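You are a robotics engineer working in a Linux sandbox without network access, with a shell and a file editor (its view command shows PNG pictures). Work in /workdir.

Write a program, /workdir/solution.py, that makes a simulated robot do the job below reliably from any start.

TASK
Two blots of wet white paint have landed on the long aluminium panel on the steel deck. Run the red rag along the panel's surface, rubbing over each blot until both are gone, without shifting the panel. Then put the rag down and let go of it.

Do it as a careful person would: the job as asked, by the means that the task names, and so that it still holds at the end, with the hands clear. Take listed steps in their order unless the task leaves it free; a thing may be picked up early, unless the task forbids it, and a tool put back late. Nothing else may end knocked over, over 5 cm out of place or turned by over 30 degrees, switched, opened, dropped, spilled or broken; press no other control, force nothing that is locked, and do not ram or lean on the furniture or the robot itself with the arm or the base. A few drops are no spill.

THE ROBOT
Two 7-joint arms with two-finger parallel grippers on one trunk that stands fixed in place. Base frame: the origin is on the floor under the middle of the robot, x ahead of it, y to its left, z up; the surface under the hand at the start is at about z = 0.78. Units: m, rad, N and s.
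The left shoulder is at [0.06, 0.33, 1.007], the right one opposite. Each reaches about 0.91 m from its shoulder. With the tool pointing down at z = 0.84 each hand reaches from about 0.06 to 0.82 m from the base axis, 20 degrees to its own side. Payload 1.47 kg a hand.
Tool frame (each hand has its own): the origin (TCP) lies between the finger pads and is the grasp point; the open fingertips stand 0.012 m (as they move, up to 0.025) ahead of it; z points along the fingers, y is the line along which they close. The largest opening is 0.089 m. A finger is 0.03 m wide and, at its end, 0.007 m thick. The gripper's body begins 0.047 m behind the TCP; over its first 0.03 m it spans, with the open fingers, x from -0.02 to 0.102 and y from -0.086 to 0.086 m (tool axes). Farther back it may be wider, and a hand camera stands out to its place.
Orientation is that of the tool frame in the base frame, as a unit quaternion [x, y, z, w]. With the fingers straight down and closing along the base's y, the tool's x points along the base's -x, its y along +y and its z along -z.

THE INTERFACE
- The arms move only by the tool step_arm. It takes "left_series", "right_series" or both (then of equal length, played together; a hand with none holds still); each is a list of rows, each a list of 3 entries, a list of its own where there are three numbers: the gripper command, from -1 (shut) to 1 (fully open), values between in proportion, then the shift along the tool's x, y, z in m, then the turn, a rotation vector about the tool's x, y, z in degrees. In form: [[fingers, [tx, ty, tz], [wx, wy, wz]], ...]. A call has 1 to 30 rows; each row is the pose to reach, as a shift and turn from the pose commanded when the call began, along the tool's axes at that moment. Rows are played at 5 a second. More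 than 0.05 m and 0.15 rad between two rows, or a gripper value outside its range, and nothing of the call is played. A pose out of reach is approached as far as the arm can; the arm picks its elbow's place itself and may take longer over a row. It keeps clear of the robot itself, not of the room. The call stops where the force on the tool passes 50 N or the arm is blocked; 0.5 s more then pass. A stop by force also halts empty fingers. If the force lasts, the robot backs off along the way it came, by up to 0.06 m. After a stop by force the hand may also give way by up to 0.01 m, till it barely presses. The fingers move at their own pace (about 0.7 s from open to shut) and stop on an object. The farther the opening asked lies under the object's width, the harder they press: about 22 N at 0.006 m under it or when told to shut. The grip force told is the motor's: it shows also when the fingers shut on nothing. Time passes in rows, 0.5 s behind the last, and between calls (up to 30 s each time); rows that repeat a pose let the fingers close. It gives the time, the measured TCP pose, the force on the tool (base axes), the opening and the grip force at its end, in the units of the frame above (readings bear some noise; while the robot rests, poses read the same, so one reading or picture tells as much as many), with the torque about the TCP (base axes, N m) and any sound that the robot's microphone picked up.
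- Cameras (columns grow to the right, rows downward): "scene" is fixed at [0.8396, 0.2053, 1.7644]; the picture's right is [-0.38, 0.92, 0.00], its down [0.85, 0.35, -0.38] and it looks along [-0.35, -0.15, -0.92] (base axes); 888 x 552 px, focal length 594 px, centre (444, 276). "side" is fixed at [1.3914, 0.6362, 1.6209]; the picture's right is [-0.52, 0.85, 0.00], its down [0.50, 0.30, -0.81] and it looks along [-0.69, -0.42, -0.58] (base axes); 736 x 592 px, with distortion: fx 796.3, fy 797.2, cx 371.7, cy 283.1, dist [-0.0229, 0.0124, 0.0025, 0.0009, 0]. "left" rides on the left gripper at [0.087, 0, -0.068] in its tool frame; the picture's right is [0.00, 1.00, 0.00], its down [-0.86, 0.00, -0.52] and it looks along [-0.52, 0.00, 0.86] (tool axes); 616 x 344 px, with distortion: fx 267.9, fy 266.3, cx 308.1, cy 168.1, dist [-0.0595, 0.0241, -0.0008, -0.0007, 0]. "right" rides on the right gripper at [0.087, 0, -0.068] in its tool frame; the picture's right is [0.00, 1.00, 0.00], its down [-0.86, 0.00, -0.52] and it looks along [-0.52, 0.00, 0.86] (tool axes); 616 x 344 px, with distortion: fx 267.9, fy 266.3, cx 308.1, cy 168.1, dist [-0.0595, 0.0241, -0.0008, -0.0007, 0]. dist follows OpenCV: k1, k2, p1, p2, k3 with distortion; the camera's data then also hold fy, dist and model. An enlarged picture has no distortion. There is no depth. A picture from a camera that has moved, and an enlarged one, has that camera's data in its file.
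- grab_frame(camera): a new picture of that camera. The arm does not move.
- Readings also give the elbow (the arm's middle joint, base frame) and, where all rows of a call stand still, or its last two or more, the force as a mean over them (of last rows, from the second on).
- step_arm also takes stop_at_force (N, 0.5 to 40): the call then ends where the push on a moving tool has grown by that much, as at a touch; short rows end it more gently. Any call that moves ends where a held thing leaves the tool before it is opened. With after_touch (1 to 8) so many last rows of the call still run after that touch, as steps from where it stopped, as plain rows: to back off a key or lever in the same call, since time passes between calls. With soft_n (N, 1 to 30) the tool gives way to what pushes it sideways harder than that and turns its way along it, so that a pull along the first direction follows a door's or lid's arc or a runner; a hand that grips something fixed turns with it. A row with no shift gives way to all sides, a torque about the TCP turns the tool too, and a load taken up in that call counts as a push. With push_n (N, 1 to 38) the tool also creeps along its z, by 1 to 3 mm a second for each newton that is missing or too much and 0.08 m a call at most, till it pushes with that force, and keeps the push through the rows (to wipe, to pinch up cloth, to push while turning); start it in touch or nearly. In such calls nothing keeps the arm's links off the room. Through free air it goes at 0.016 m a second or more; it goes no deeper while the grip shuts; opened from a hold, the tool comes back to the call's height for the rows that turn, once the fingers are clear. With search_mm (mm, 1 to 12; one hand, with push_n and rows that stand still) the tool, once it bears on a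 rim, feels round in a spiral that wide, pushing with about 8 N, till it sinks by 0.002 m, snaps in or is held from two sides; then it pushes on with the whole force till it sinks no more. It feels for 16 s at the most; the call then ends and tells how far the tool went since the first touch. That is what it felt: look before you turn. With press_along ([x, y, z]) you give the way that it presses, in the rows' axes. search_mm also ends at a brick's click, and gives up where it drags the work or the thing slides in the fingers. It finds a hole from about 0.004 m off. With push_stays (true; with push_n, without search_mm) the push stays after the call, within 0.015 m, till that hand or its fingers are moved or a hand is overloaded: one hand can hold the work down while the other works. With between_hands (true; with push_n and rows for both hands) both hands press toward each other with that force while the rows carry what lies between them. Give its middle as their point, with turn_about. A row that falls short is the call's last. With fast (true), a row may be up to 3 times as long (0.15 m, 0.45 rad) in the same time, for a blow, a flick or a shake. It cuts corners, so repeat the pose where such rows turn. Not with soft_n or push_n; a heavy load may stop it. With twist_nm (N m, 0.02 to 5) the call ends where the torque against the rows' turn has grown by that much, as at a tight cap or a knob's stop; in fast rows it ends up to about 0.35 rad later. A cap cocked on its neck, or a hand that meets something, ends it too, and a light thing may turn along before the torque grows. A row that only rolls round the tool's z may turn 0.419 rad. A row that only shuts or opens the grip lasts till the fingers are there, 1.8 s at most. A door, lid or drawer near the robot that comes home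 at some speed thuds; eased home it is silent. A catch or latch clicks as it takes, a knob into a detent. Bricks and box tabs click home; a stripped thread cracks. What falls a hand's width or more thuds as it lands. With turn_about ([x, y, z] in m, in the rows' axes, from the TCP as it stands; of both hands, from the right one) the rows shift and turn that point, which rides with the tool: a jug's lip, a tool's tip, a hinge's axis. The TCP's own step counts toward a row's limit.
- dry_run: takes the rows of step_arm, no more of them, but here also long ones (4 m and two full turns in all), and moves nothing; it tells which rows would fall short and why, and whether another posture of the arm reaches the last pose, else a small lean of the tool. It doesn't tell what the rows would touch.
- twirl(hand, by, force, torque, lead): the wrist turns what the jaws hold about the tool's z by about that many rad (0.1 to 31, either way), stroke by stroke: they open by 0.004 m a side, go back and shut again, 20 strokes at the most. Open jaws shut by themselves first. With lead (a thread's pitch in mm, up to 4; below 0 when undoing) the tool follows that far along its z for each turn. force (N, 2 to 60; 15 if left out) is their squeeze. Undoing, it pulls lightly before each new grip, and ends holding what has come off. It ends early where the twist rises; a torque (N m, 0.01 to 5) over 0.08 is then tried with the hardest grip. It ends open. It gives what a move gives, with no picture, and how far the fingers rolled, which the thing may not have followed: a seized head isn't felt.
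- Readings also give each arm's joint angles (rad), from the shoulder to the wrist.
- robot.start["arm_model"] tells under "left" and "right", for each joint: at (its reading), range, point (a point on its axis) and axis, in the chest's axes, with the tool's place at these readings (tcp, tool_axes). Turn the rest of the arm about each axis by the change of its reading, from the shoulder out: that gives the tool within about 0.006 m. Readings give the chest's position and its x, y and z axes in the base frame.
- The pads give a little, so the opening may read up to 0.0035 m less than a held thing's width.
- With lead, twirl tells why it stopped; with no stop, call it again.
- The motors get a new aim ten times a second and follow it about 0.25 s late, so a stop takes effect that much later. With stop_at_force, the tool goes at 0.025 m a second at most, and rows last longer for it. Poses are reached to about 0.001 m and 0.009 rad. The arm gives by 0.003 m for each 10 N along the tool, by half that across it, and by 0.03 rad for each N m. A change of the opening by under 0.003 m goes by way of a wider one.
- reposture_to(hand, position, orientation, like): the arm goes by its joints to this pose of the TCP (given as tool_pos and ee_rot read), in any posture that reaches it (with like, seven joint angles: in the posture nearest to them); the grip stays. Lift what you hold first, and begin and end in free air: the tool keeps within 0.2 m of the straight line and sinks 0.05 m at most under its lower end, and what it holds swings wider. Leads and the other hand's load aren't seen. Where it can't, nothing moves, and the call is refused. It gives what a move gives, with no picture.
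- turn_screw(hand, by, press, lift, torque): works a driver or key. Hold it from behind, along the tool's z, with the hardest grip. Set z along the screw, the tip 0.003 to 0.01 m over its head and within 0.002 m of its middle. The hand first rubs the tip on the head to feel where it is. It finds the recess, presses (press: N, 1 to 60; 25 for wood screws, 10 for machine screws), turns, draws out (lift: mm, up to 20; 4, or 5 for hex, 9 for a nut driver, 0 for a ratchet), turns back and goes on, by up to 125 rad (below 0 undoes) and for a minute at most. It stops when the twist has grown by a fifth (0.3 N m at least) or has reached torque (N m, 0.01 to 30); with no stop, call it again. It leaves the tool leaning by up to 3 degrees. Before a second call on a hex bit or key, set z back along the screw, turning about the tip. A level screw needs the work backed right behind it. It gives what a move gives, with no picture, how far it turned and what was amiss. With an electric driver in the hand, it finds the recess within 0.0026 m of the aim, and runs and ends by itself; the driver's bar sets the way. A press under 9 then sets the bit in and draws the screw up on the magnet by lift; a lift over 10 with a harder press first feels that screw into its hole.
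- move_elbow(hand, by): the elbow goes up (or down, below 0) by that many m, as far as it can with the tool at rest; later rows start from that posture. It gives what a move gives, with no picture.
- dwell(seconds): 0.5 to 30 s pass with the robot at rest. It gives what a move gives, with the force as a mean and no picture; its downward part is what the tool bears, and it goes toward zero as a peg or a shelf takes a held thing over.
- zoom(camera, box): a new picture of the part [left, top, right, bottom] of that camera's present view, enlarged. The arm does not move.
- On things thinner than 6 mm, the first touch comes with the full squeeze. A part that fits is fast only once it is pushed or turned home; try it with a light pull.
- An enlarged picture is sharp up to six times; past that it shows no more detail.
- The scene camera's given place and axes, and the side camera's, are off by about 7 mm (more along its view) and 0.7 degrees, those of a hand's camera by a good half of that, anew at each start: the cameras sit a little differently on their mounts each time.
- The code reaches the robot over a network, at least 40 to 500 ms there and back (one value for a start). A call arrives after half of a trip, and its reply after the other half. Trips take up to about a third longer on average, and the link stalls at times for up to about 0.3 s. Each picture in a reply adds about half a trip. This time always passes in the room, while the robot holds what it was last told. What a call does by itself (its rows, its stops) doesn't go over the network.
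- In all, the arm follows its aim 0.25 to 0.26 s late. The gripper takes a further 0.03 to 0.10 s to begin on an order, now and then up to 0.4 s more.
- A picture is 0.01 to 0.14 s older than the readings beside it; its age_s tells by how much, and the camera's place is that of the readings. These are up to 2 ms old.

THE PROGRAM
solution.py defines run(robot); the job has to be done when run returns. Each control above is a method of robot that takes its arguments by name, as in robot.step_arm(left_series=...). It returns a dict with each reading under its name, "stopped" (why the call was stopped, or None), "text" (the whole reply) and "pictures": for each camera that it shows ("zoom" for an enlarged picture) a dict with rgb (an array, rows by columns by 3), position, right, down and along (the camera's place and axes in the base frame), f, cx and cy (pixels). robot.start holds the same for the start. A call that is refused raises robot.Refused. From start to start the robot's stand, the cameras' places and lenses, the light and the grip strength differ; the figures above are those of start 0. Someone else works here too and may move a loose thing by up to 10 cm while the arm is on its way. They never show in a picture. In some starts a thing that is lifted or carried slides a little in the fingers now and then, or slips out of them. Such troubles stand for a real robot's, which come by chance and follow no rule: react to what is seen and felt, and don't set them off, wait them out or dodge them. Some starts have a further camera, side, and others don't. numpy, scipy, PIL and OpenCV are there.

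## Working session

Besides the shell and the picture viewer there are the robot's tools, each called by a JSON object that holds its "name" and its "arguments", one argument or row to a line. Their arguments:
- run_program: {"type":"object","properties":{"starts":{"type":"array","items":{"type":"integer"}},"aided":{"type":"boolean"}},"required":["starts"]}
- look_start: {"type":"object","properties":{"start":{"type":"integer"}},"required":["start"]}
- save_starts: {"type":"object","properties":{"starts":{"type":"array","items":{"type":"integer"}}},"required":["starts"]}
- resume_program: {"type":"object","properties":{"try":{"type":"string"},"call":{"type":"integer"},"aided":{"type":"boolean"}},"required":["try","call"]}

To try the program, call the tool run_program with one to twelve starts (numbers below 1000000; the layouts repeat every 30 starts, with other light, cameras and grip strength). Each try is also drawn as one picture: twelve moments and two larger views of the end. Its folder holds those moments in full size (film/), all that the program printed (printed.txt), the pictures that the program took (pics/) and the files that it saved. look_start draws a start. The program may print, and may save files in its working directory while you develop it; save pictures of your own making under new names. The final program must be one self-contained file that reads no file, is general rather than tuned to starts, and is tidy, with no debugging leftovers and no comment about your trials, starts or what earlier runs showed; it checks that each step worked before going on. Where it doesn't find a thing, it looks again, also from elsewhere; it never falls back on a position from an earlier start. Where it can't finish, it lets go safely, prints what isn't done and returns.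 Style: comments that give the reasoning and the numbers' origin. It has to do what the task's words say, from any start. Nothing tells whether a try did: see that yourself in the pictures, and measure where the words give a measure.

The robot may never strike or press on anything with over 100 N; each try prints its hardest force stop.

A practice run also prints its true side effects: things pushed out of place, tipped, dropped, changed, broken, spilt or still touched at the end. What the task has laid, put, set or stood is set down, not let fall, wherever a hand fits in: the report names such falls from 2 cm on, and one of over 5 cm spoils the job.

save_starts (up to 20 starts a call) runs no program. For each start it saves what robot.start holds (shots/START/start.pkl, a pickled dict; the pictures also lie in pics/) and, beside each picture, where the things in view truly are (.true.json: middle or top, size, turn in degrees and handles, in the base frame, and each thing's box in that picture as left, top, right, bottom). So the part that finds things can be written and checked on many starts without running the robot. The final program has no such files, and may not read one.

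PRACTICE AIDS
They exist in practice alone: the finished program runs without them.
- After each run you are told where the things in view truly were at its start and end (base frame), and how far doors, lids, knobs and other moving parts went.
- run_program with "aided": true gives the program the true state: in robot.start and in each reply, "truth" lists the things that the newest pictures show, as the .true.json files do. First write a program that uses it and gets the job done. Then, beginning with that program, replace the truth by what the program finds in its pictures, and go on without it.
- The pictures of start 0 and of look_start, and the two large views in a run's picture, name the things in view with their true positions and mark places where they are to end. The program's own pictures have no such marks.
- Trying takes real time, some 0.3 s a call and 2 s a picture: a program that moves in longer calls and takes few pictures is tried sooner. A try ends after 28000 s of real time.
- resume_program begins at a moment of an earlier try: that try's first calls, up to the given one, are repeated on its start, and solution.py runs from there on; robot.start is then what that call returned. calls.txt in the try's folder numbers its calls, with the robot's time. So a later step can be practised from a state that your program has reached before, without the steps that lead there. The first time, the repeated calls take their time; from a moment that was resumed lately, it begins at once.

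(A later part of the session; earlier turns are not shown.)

View /workdir/v030.png

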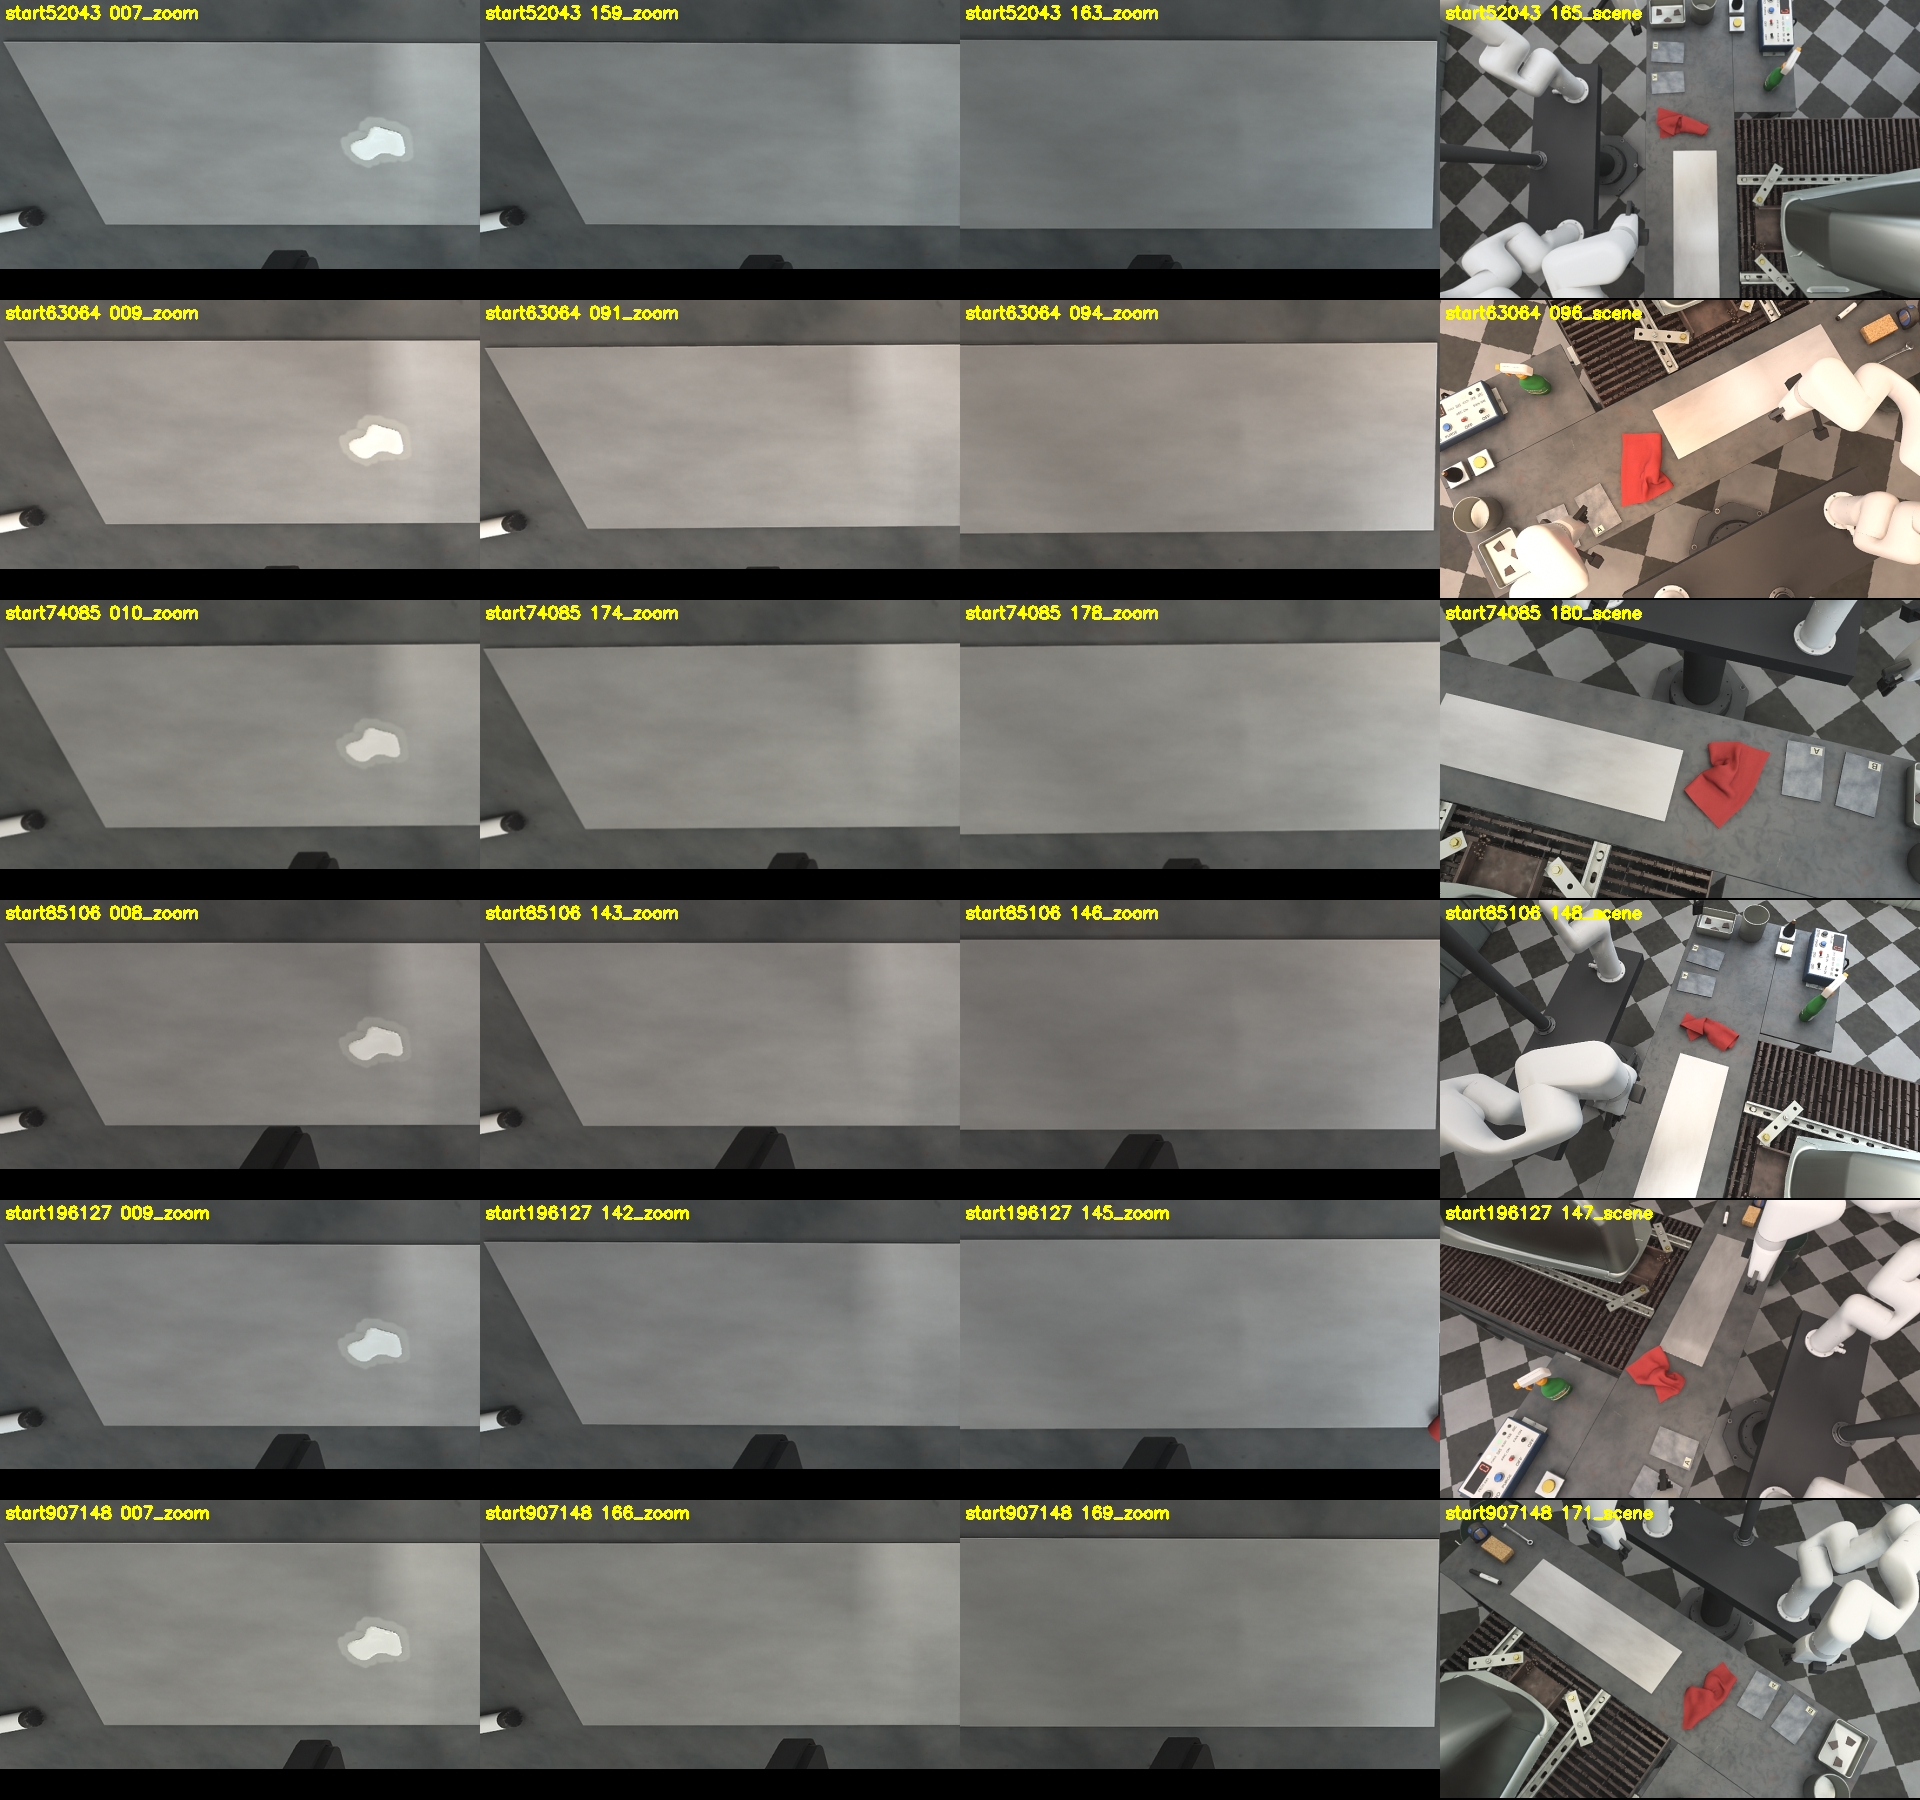

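View /workdir/s1.png

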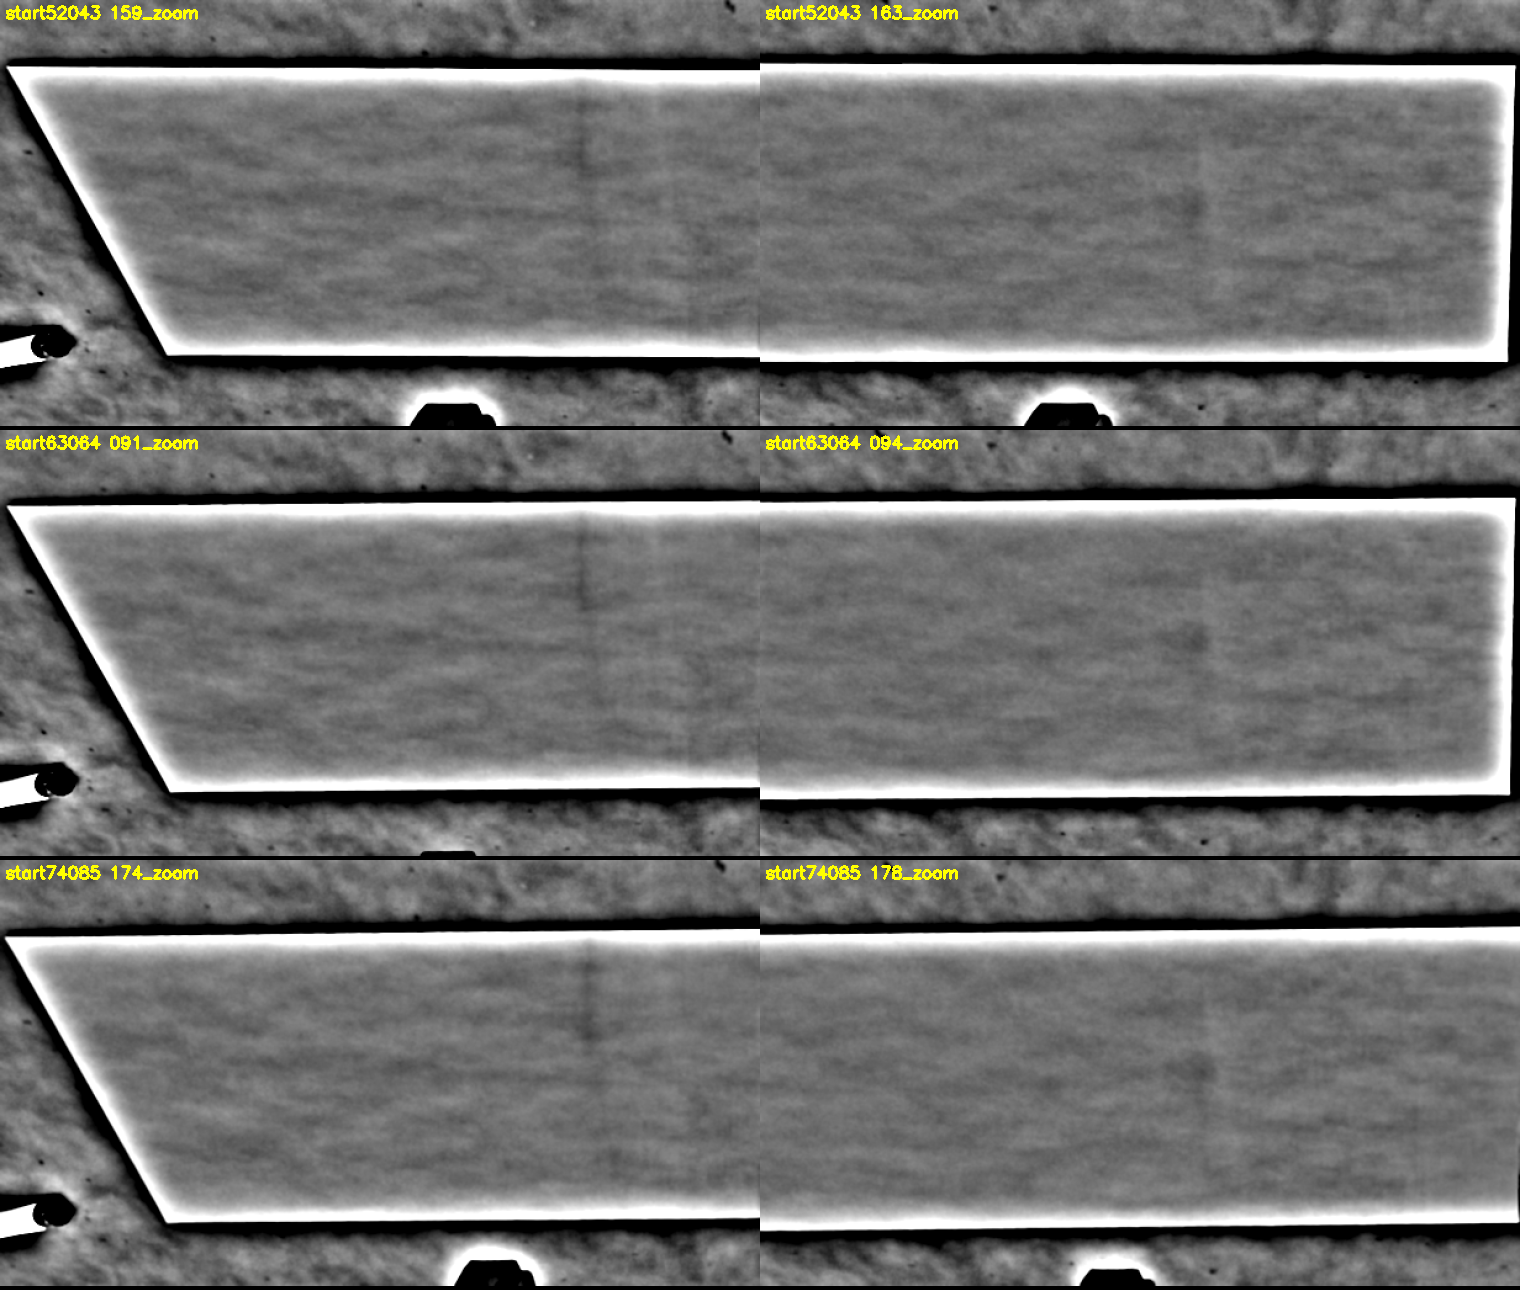

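View /workdir/s2.png

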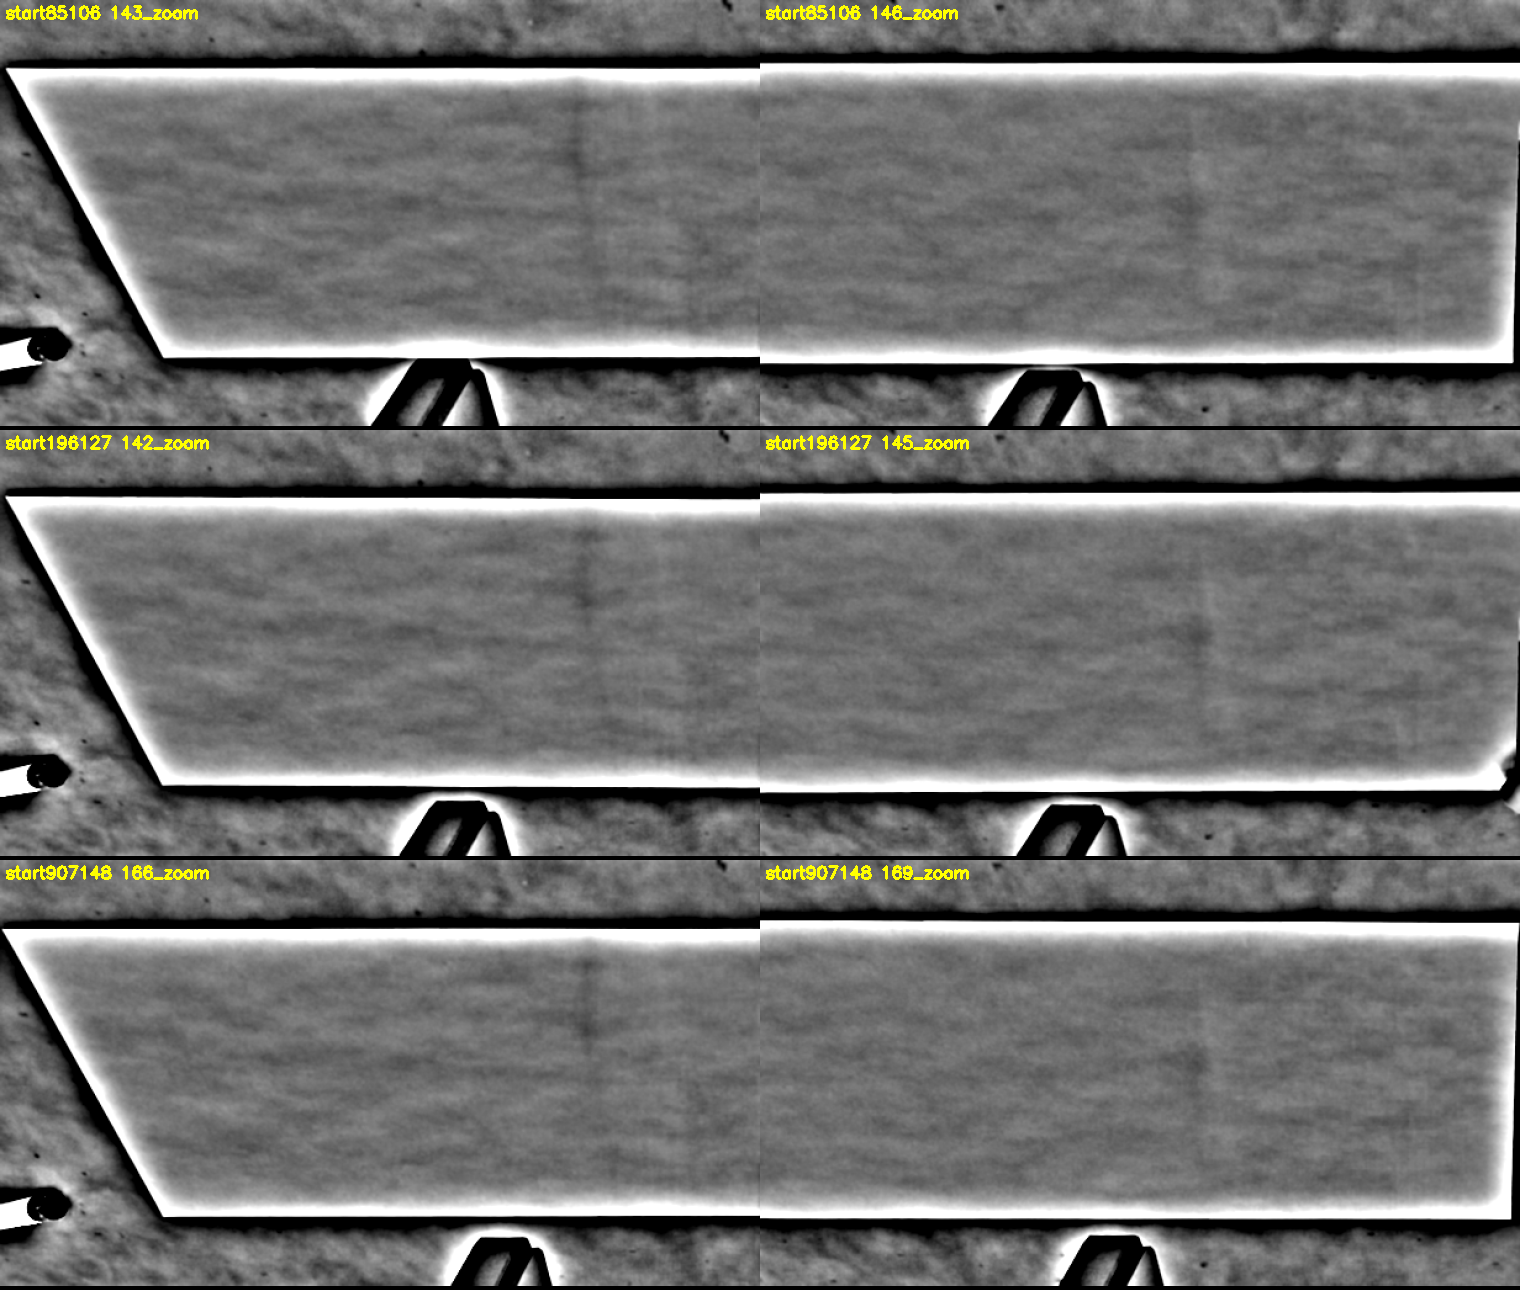

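```bash
cd /workdir && python3 - <<'EOF'
import glob,cv2,numpy as np,os
sc=sorted(glob.glob('runs/030_start63064/pics/*_scene.png'))
a,b=cv2.imread(sc[0]),cv2.imread(sc[-1])
cv2.imwrite('e.png',np.hstack([a,b]))
for d in sorted(glob.glob('runs/029*')+glob.glob('runs/030*')):
    seq=[os.path.basename(f)[4:-4] for f in sorted(glob.glob(d+'/pics/*.png')) if not os.path.basename(f).startswith('000')]
    print(os.path.basename(d).ljust(17),''.join({'scene':'S','side':'D','right':'r','left':'l','zoom':'Z'}[s] for s in seq))
EOF
```

```text
029_start40001    SrrZrZSllSrrSrrZrZS
029_start41022    SDrrZrZSllSrrSrrZrZSrrSrrZrZS
029_start514      SrrZrZSllSrrSrrZrZS
029_start571      SrrZrZSllSrrSrrZrZSrrSrrZrZS
029_start593      SrrZrZSllSrrSrrZrZSrrSrrZrZS
029_start597      SrrZrZSllSrrSrrZrZSrllSrrSrrZrZS
030_start196127   SDrrZrZSllSrrSrrZrZSrrSrrZrZS
030_start52043    SrrZrZSllSrrSrrZrZSrrSrrZrZS
030_start63064    SrrZrZSllSrrSrrZrZS
030_start74085    SrrZrZSllSrrSrrZrZSrrSrrZrZS
030_start85106    SrrZrZSllSrrSrrZrZSrrSrrZrZS
030_start907148   SrrZrZSllSrrSrrZrZSrrSrrZrZSSllrrZrZS
```

View /workdir/e.png

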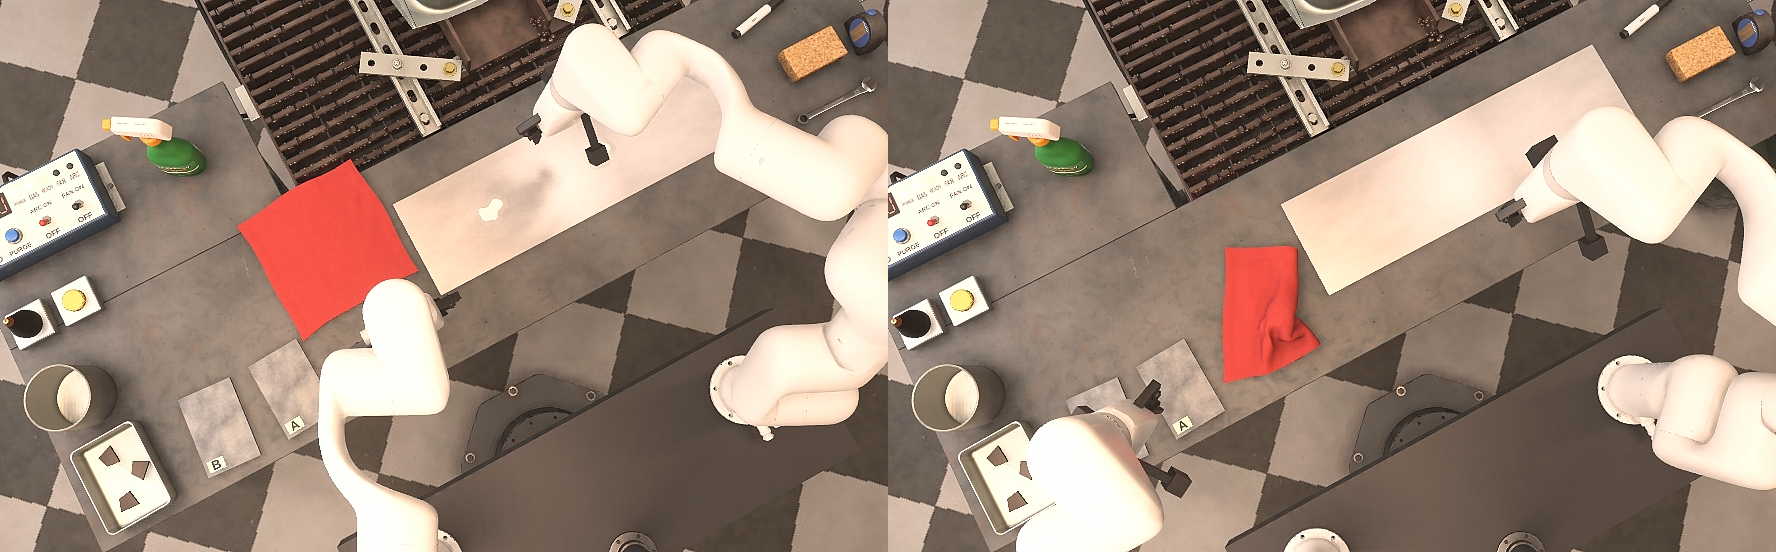

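View /workdir/runs/030_start907148/film.png

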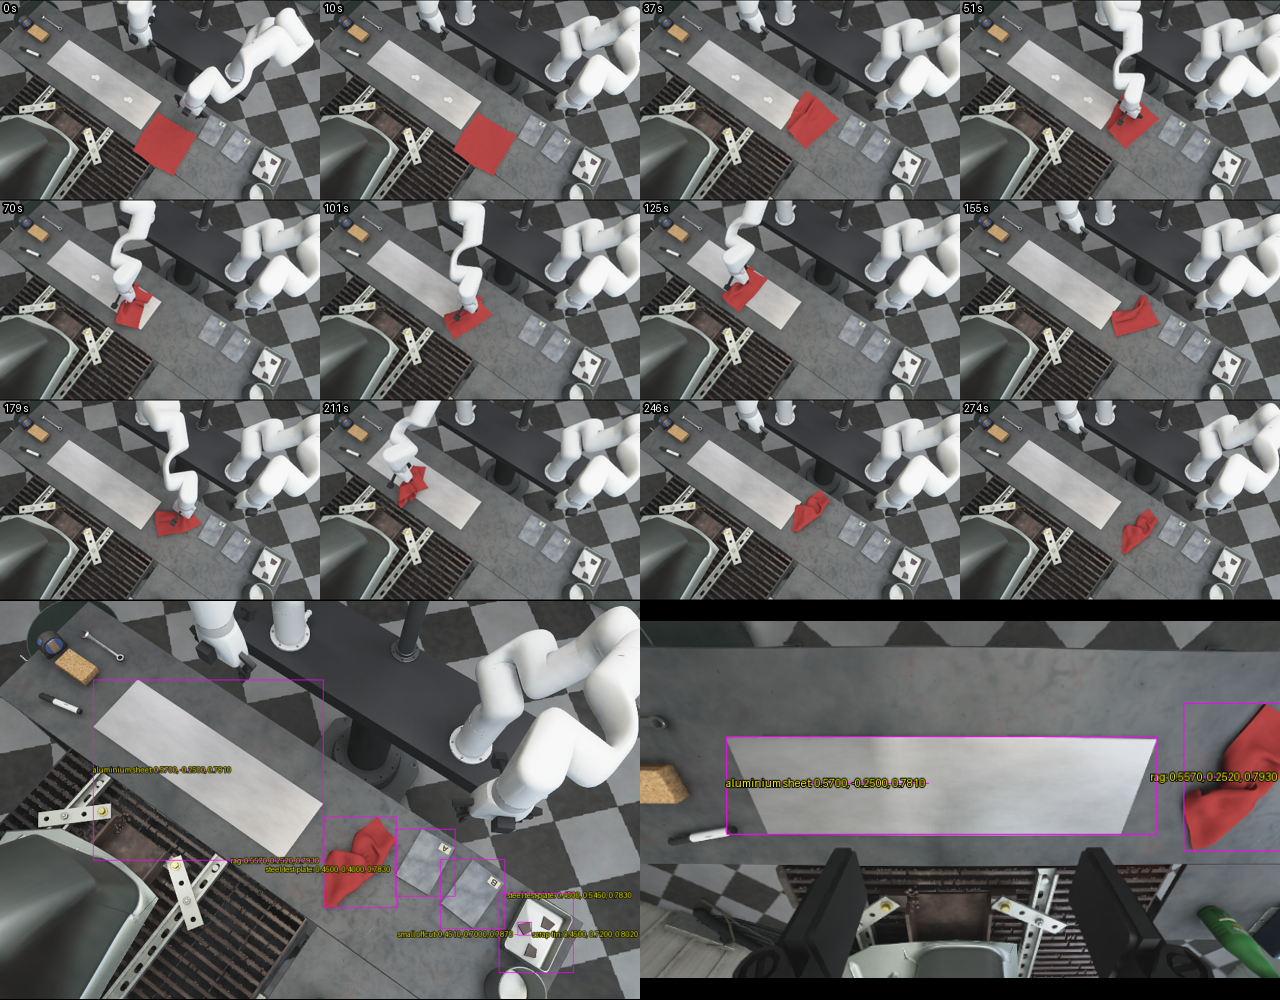

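```bash
cd /workdir && python3 - <<'EOF'
import glob,cv2,numpy as np
sc=sorted(glob.glob('runs/030_start907148/pics/*_scene.png'))
cv2.imwrite('e.png',np.hstack([cv2.imread(sc[-2]),cv2.imread(sc[-1])]))
EOF
grep -nEi "open\(|truth|pickle|imwrite|imread|\btrial|earlier run|start [0-9]|debug|TODO" solution.py; grep -n "print(" solution.py; python3 -m py_compile solution.py && echo compiles; md5sum solution.py
```

```text
717:                print(f"The {hand.name} hand may not be clear: {error}")
724:        print("Done: no paint is left to be seen, and the rag lies beside the panel.")
727:        print(f"Not done: {job.undone}, because {error}.")
compiles
eef27c7677136aa8f833e02fce843c3f  solution.py
```

View /workdir/e.png

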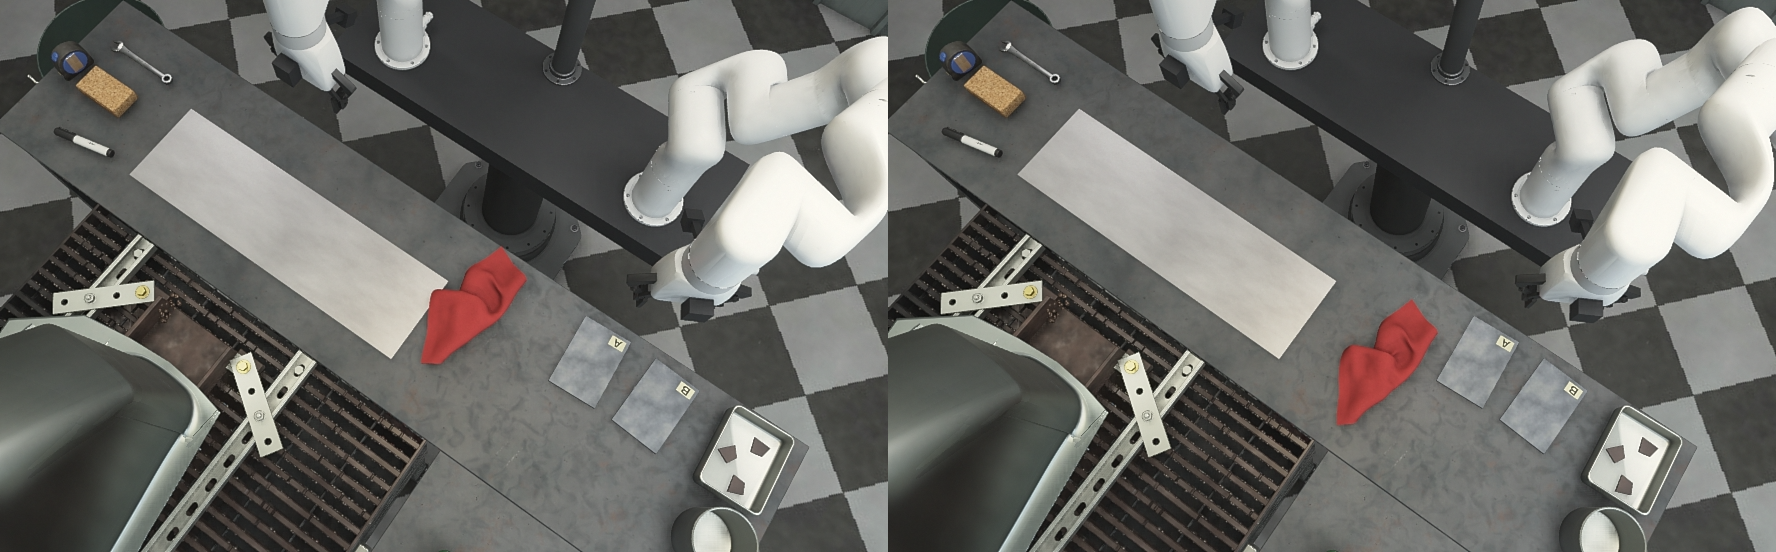

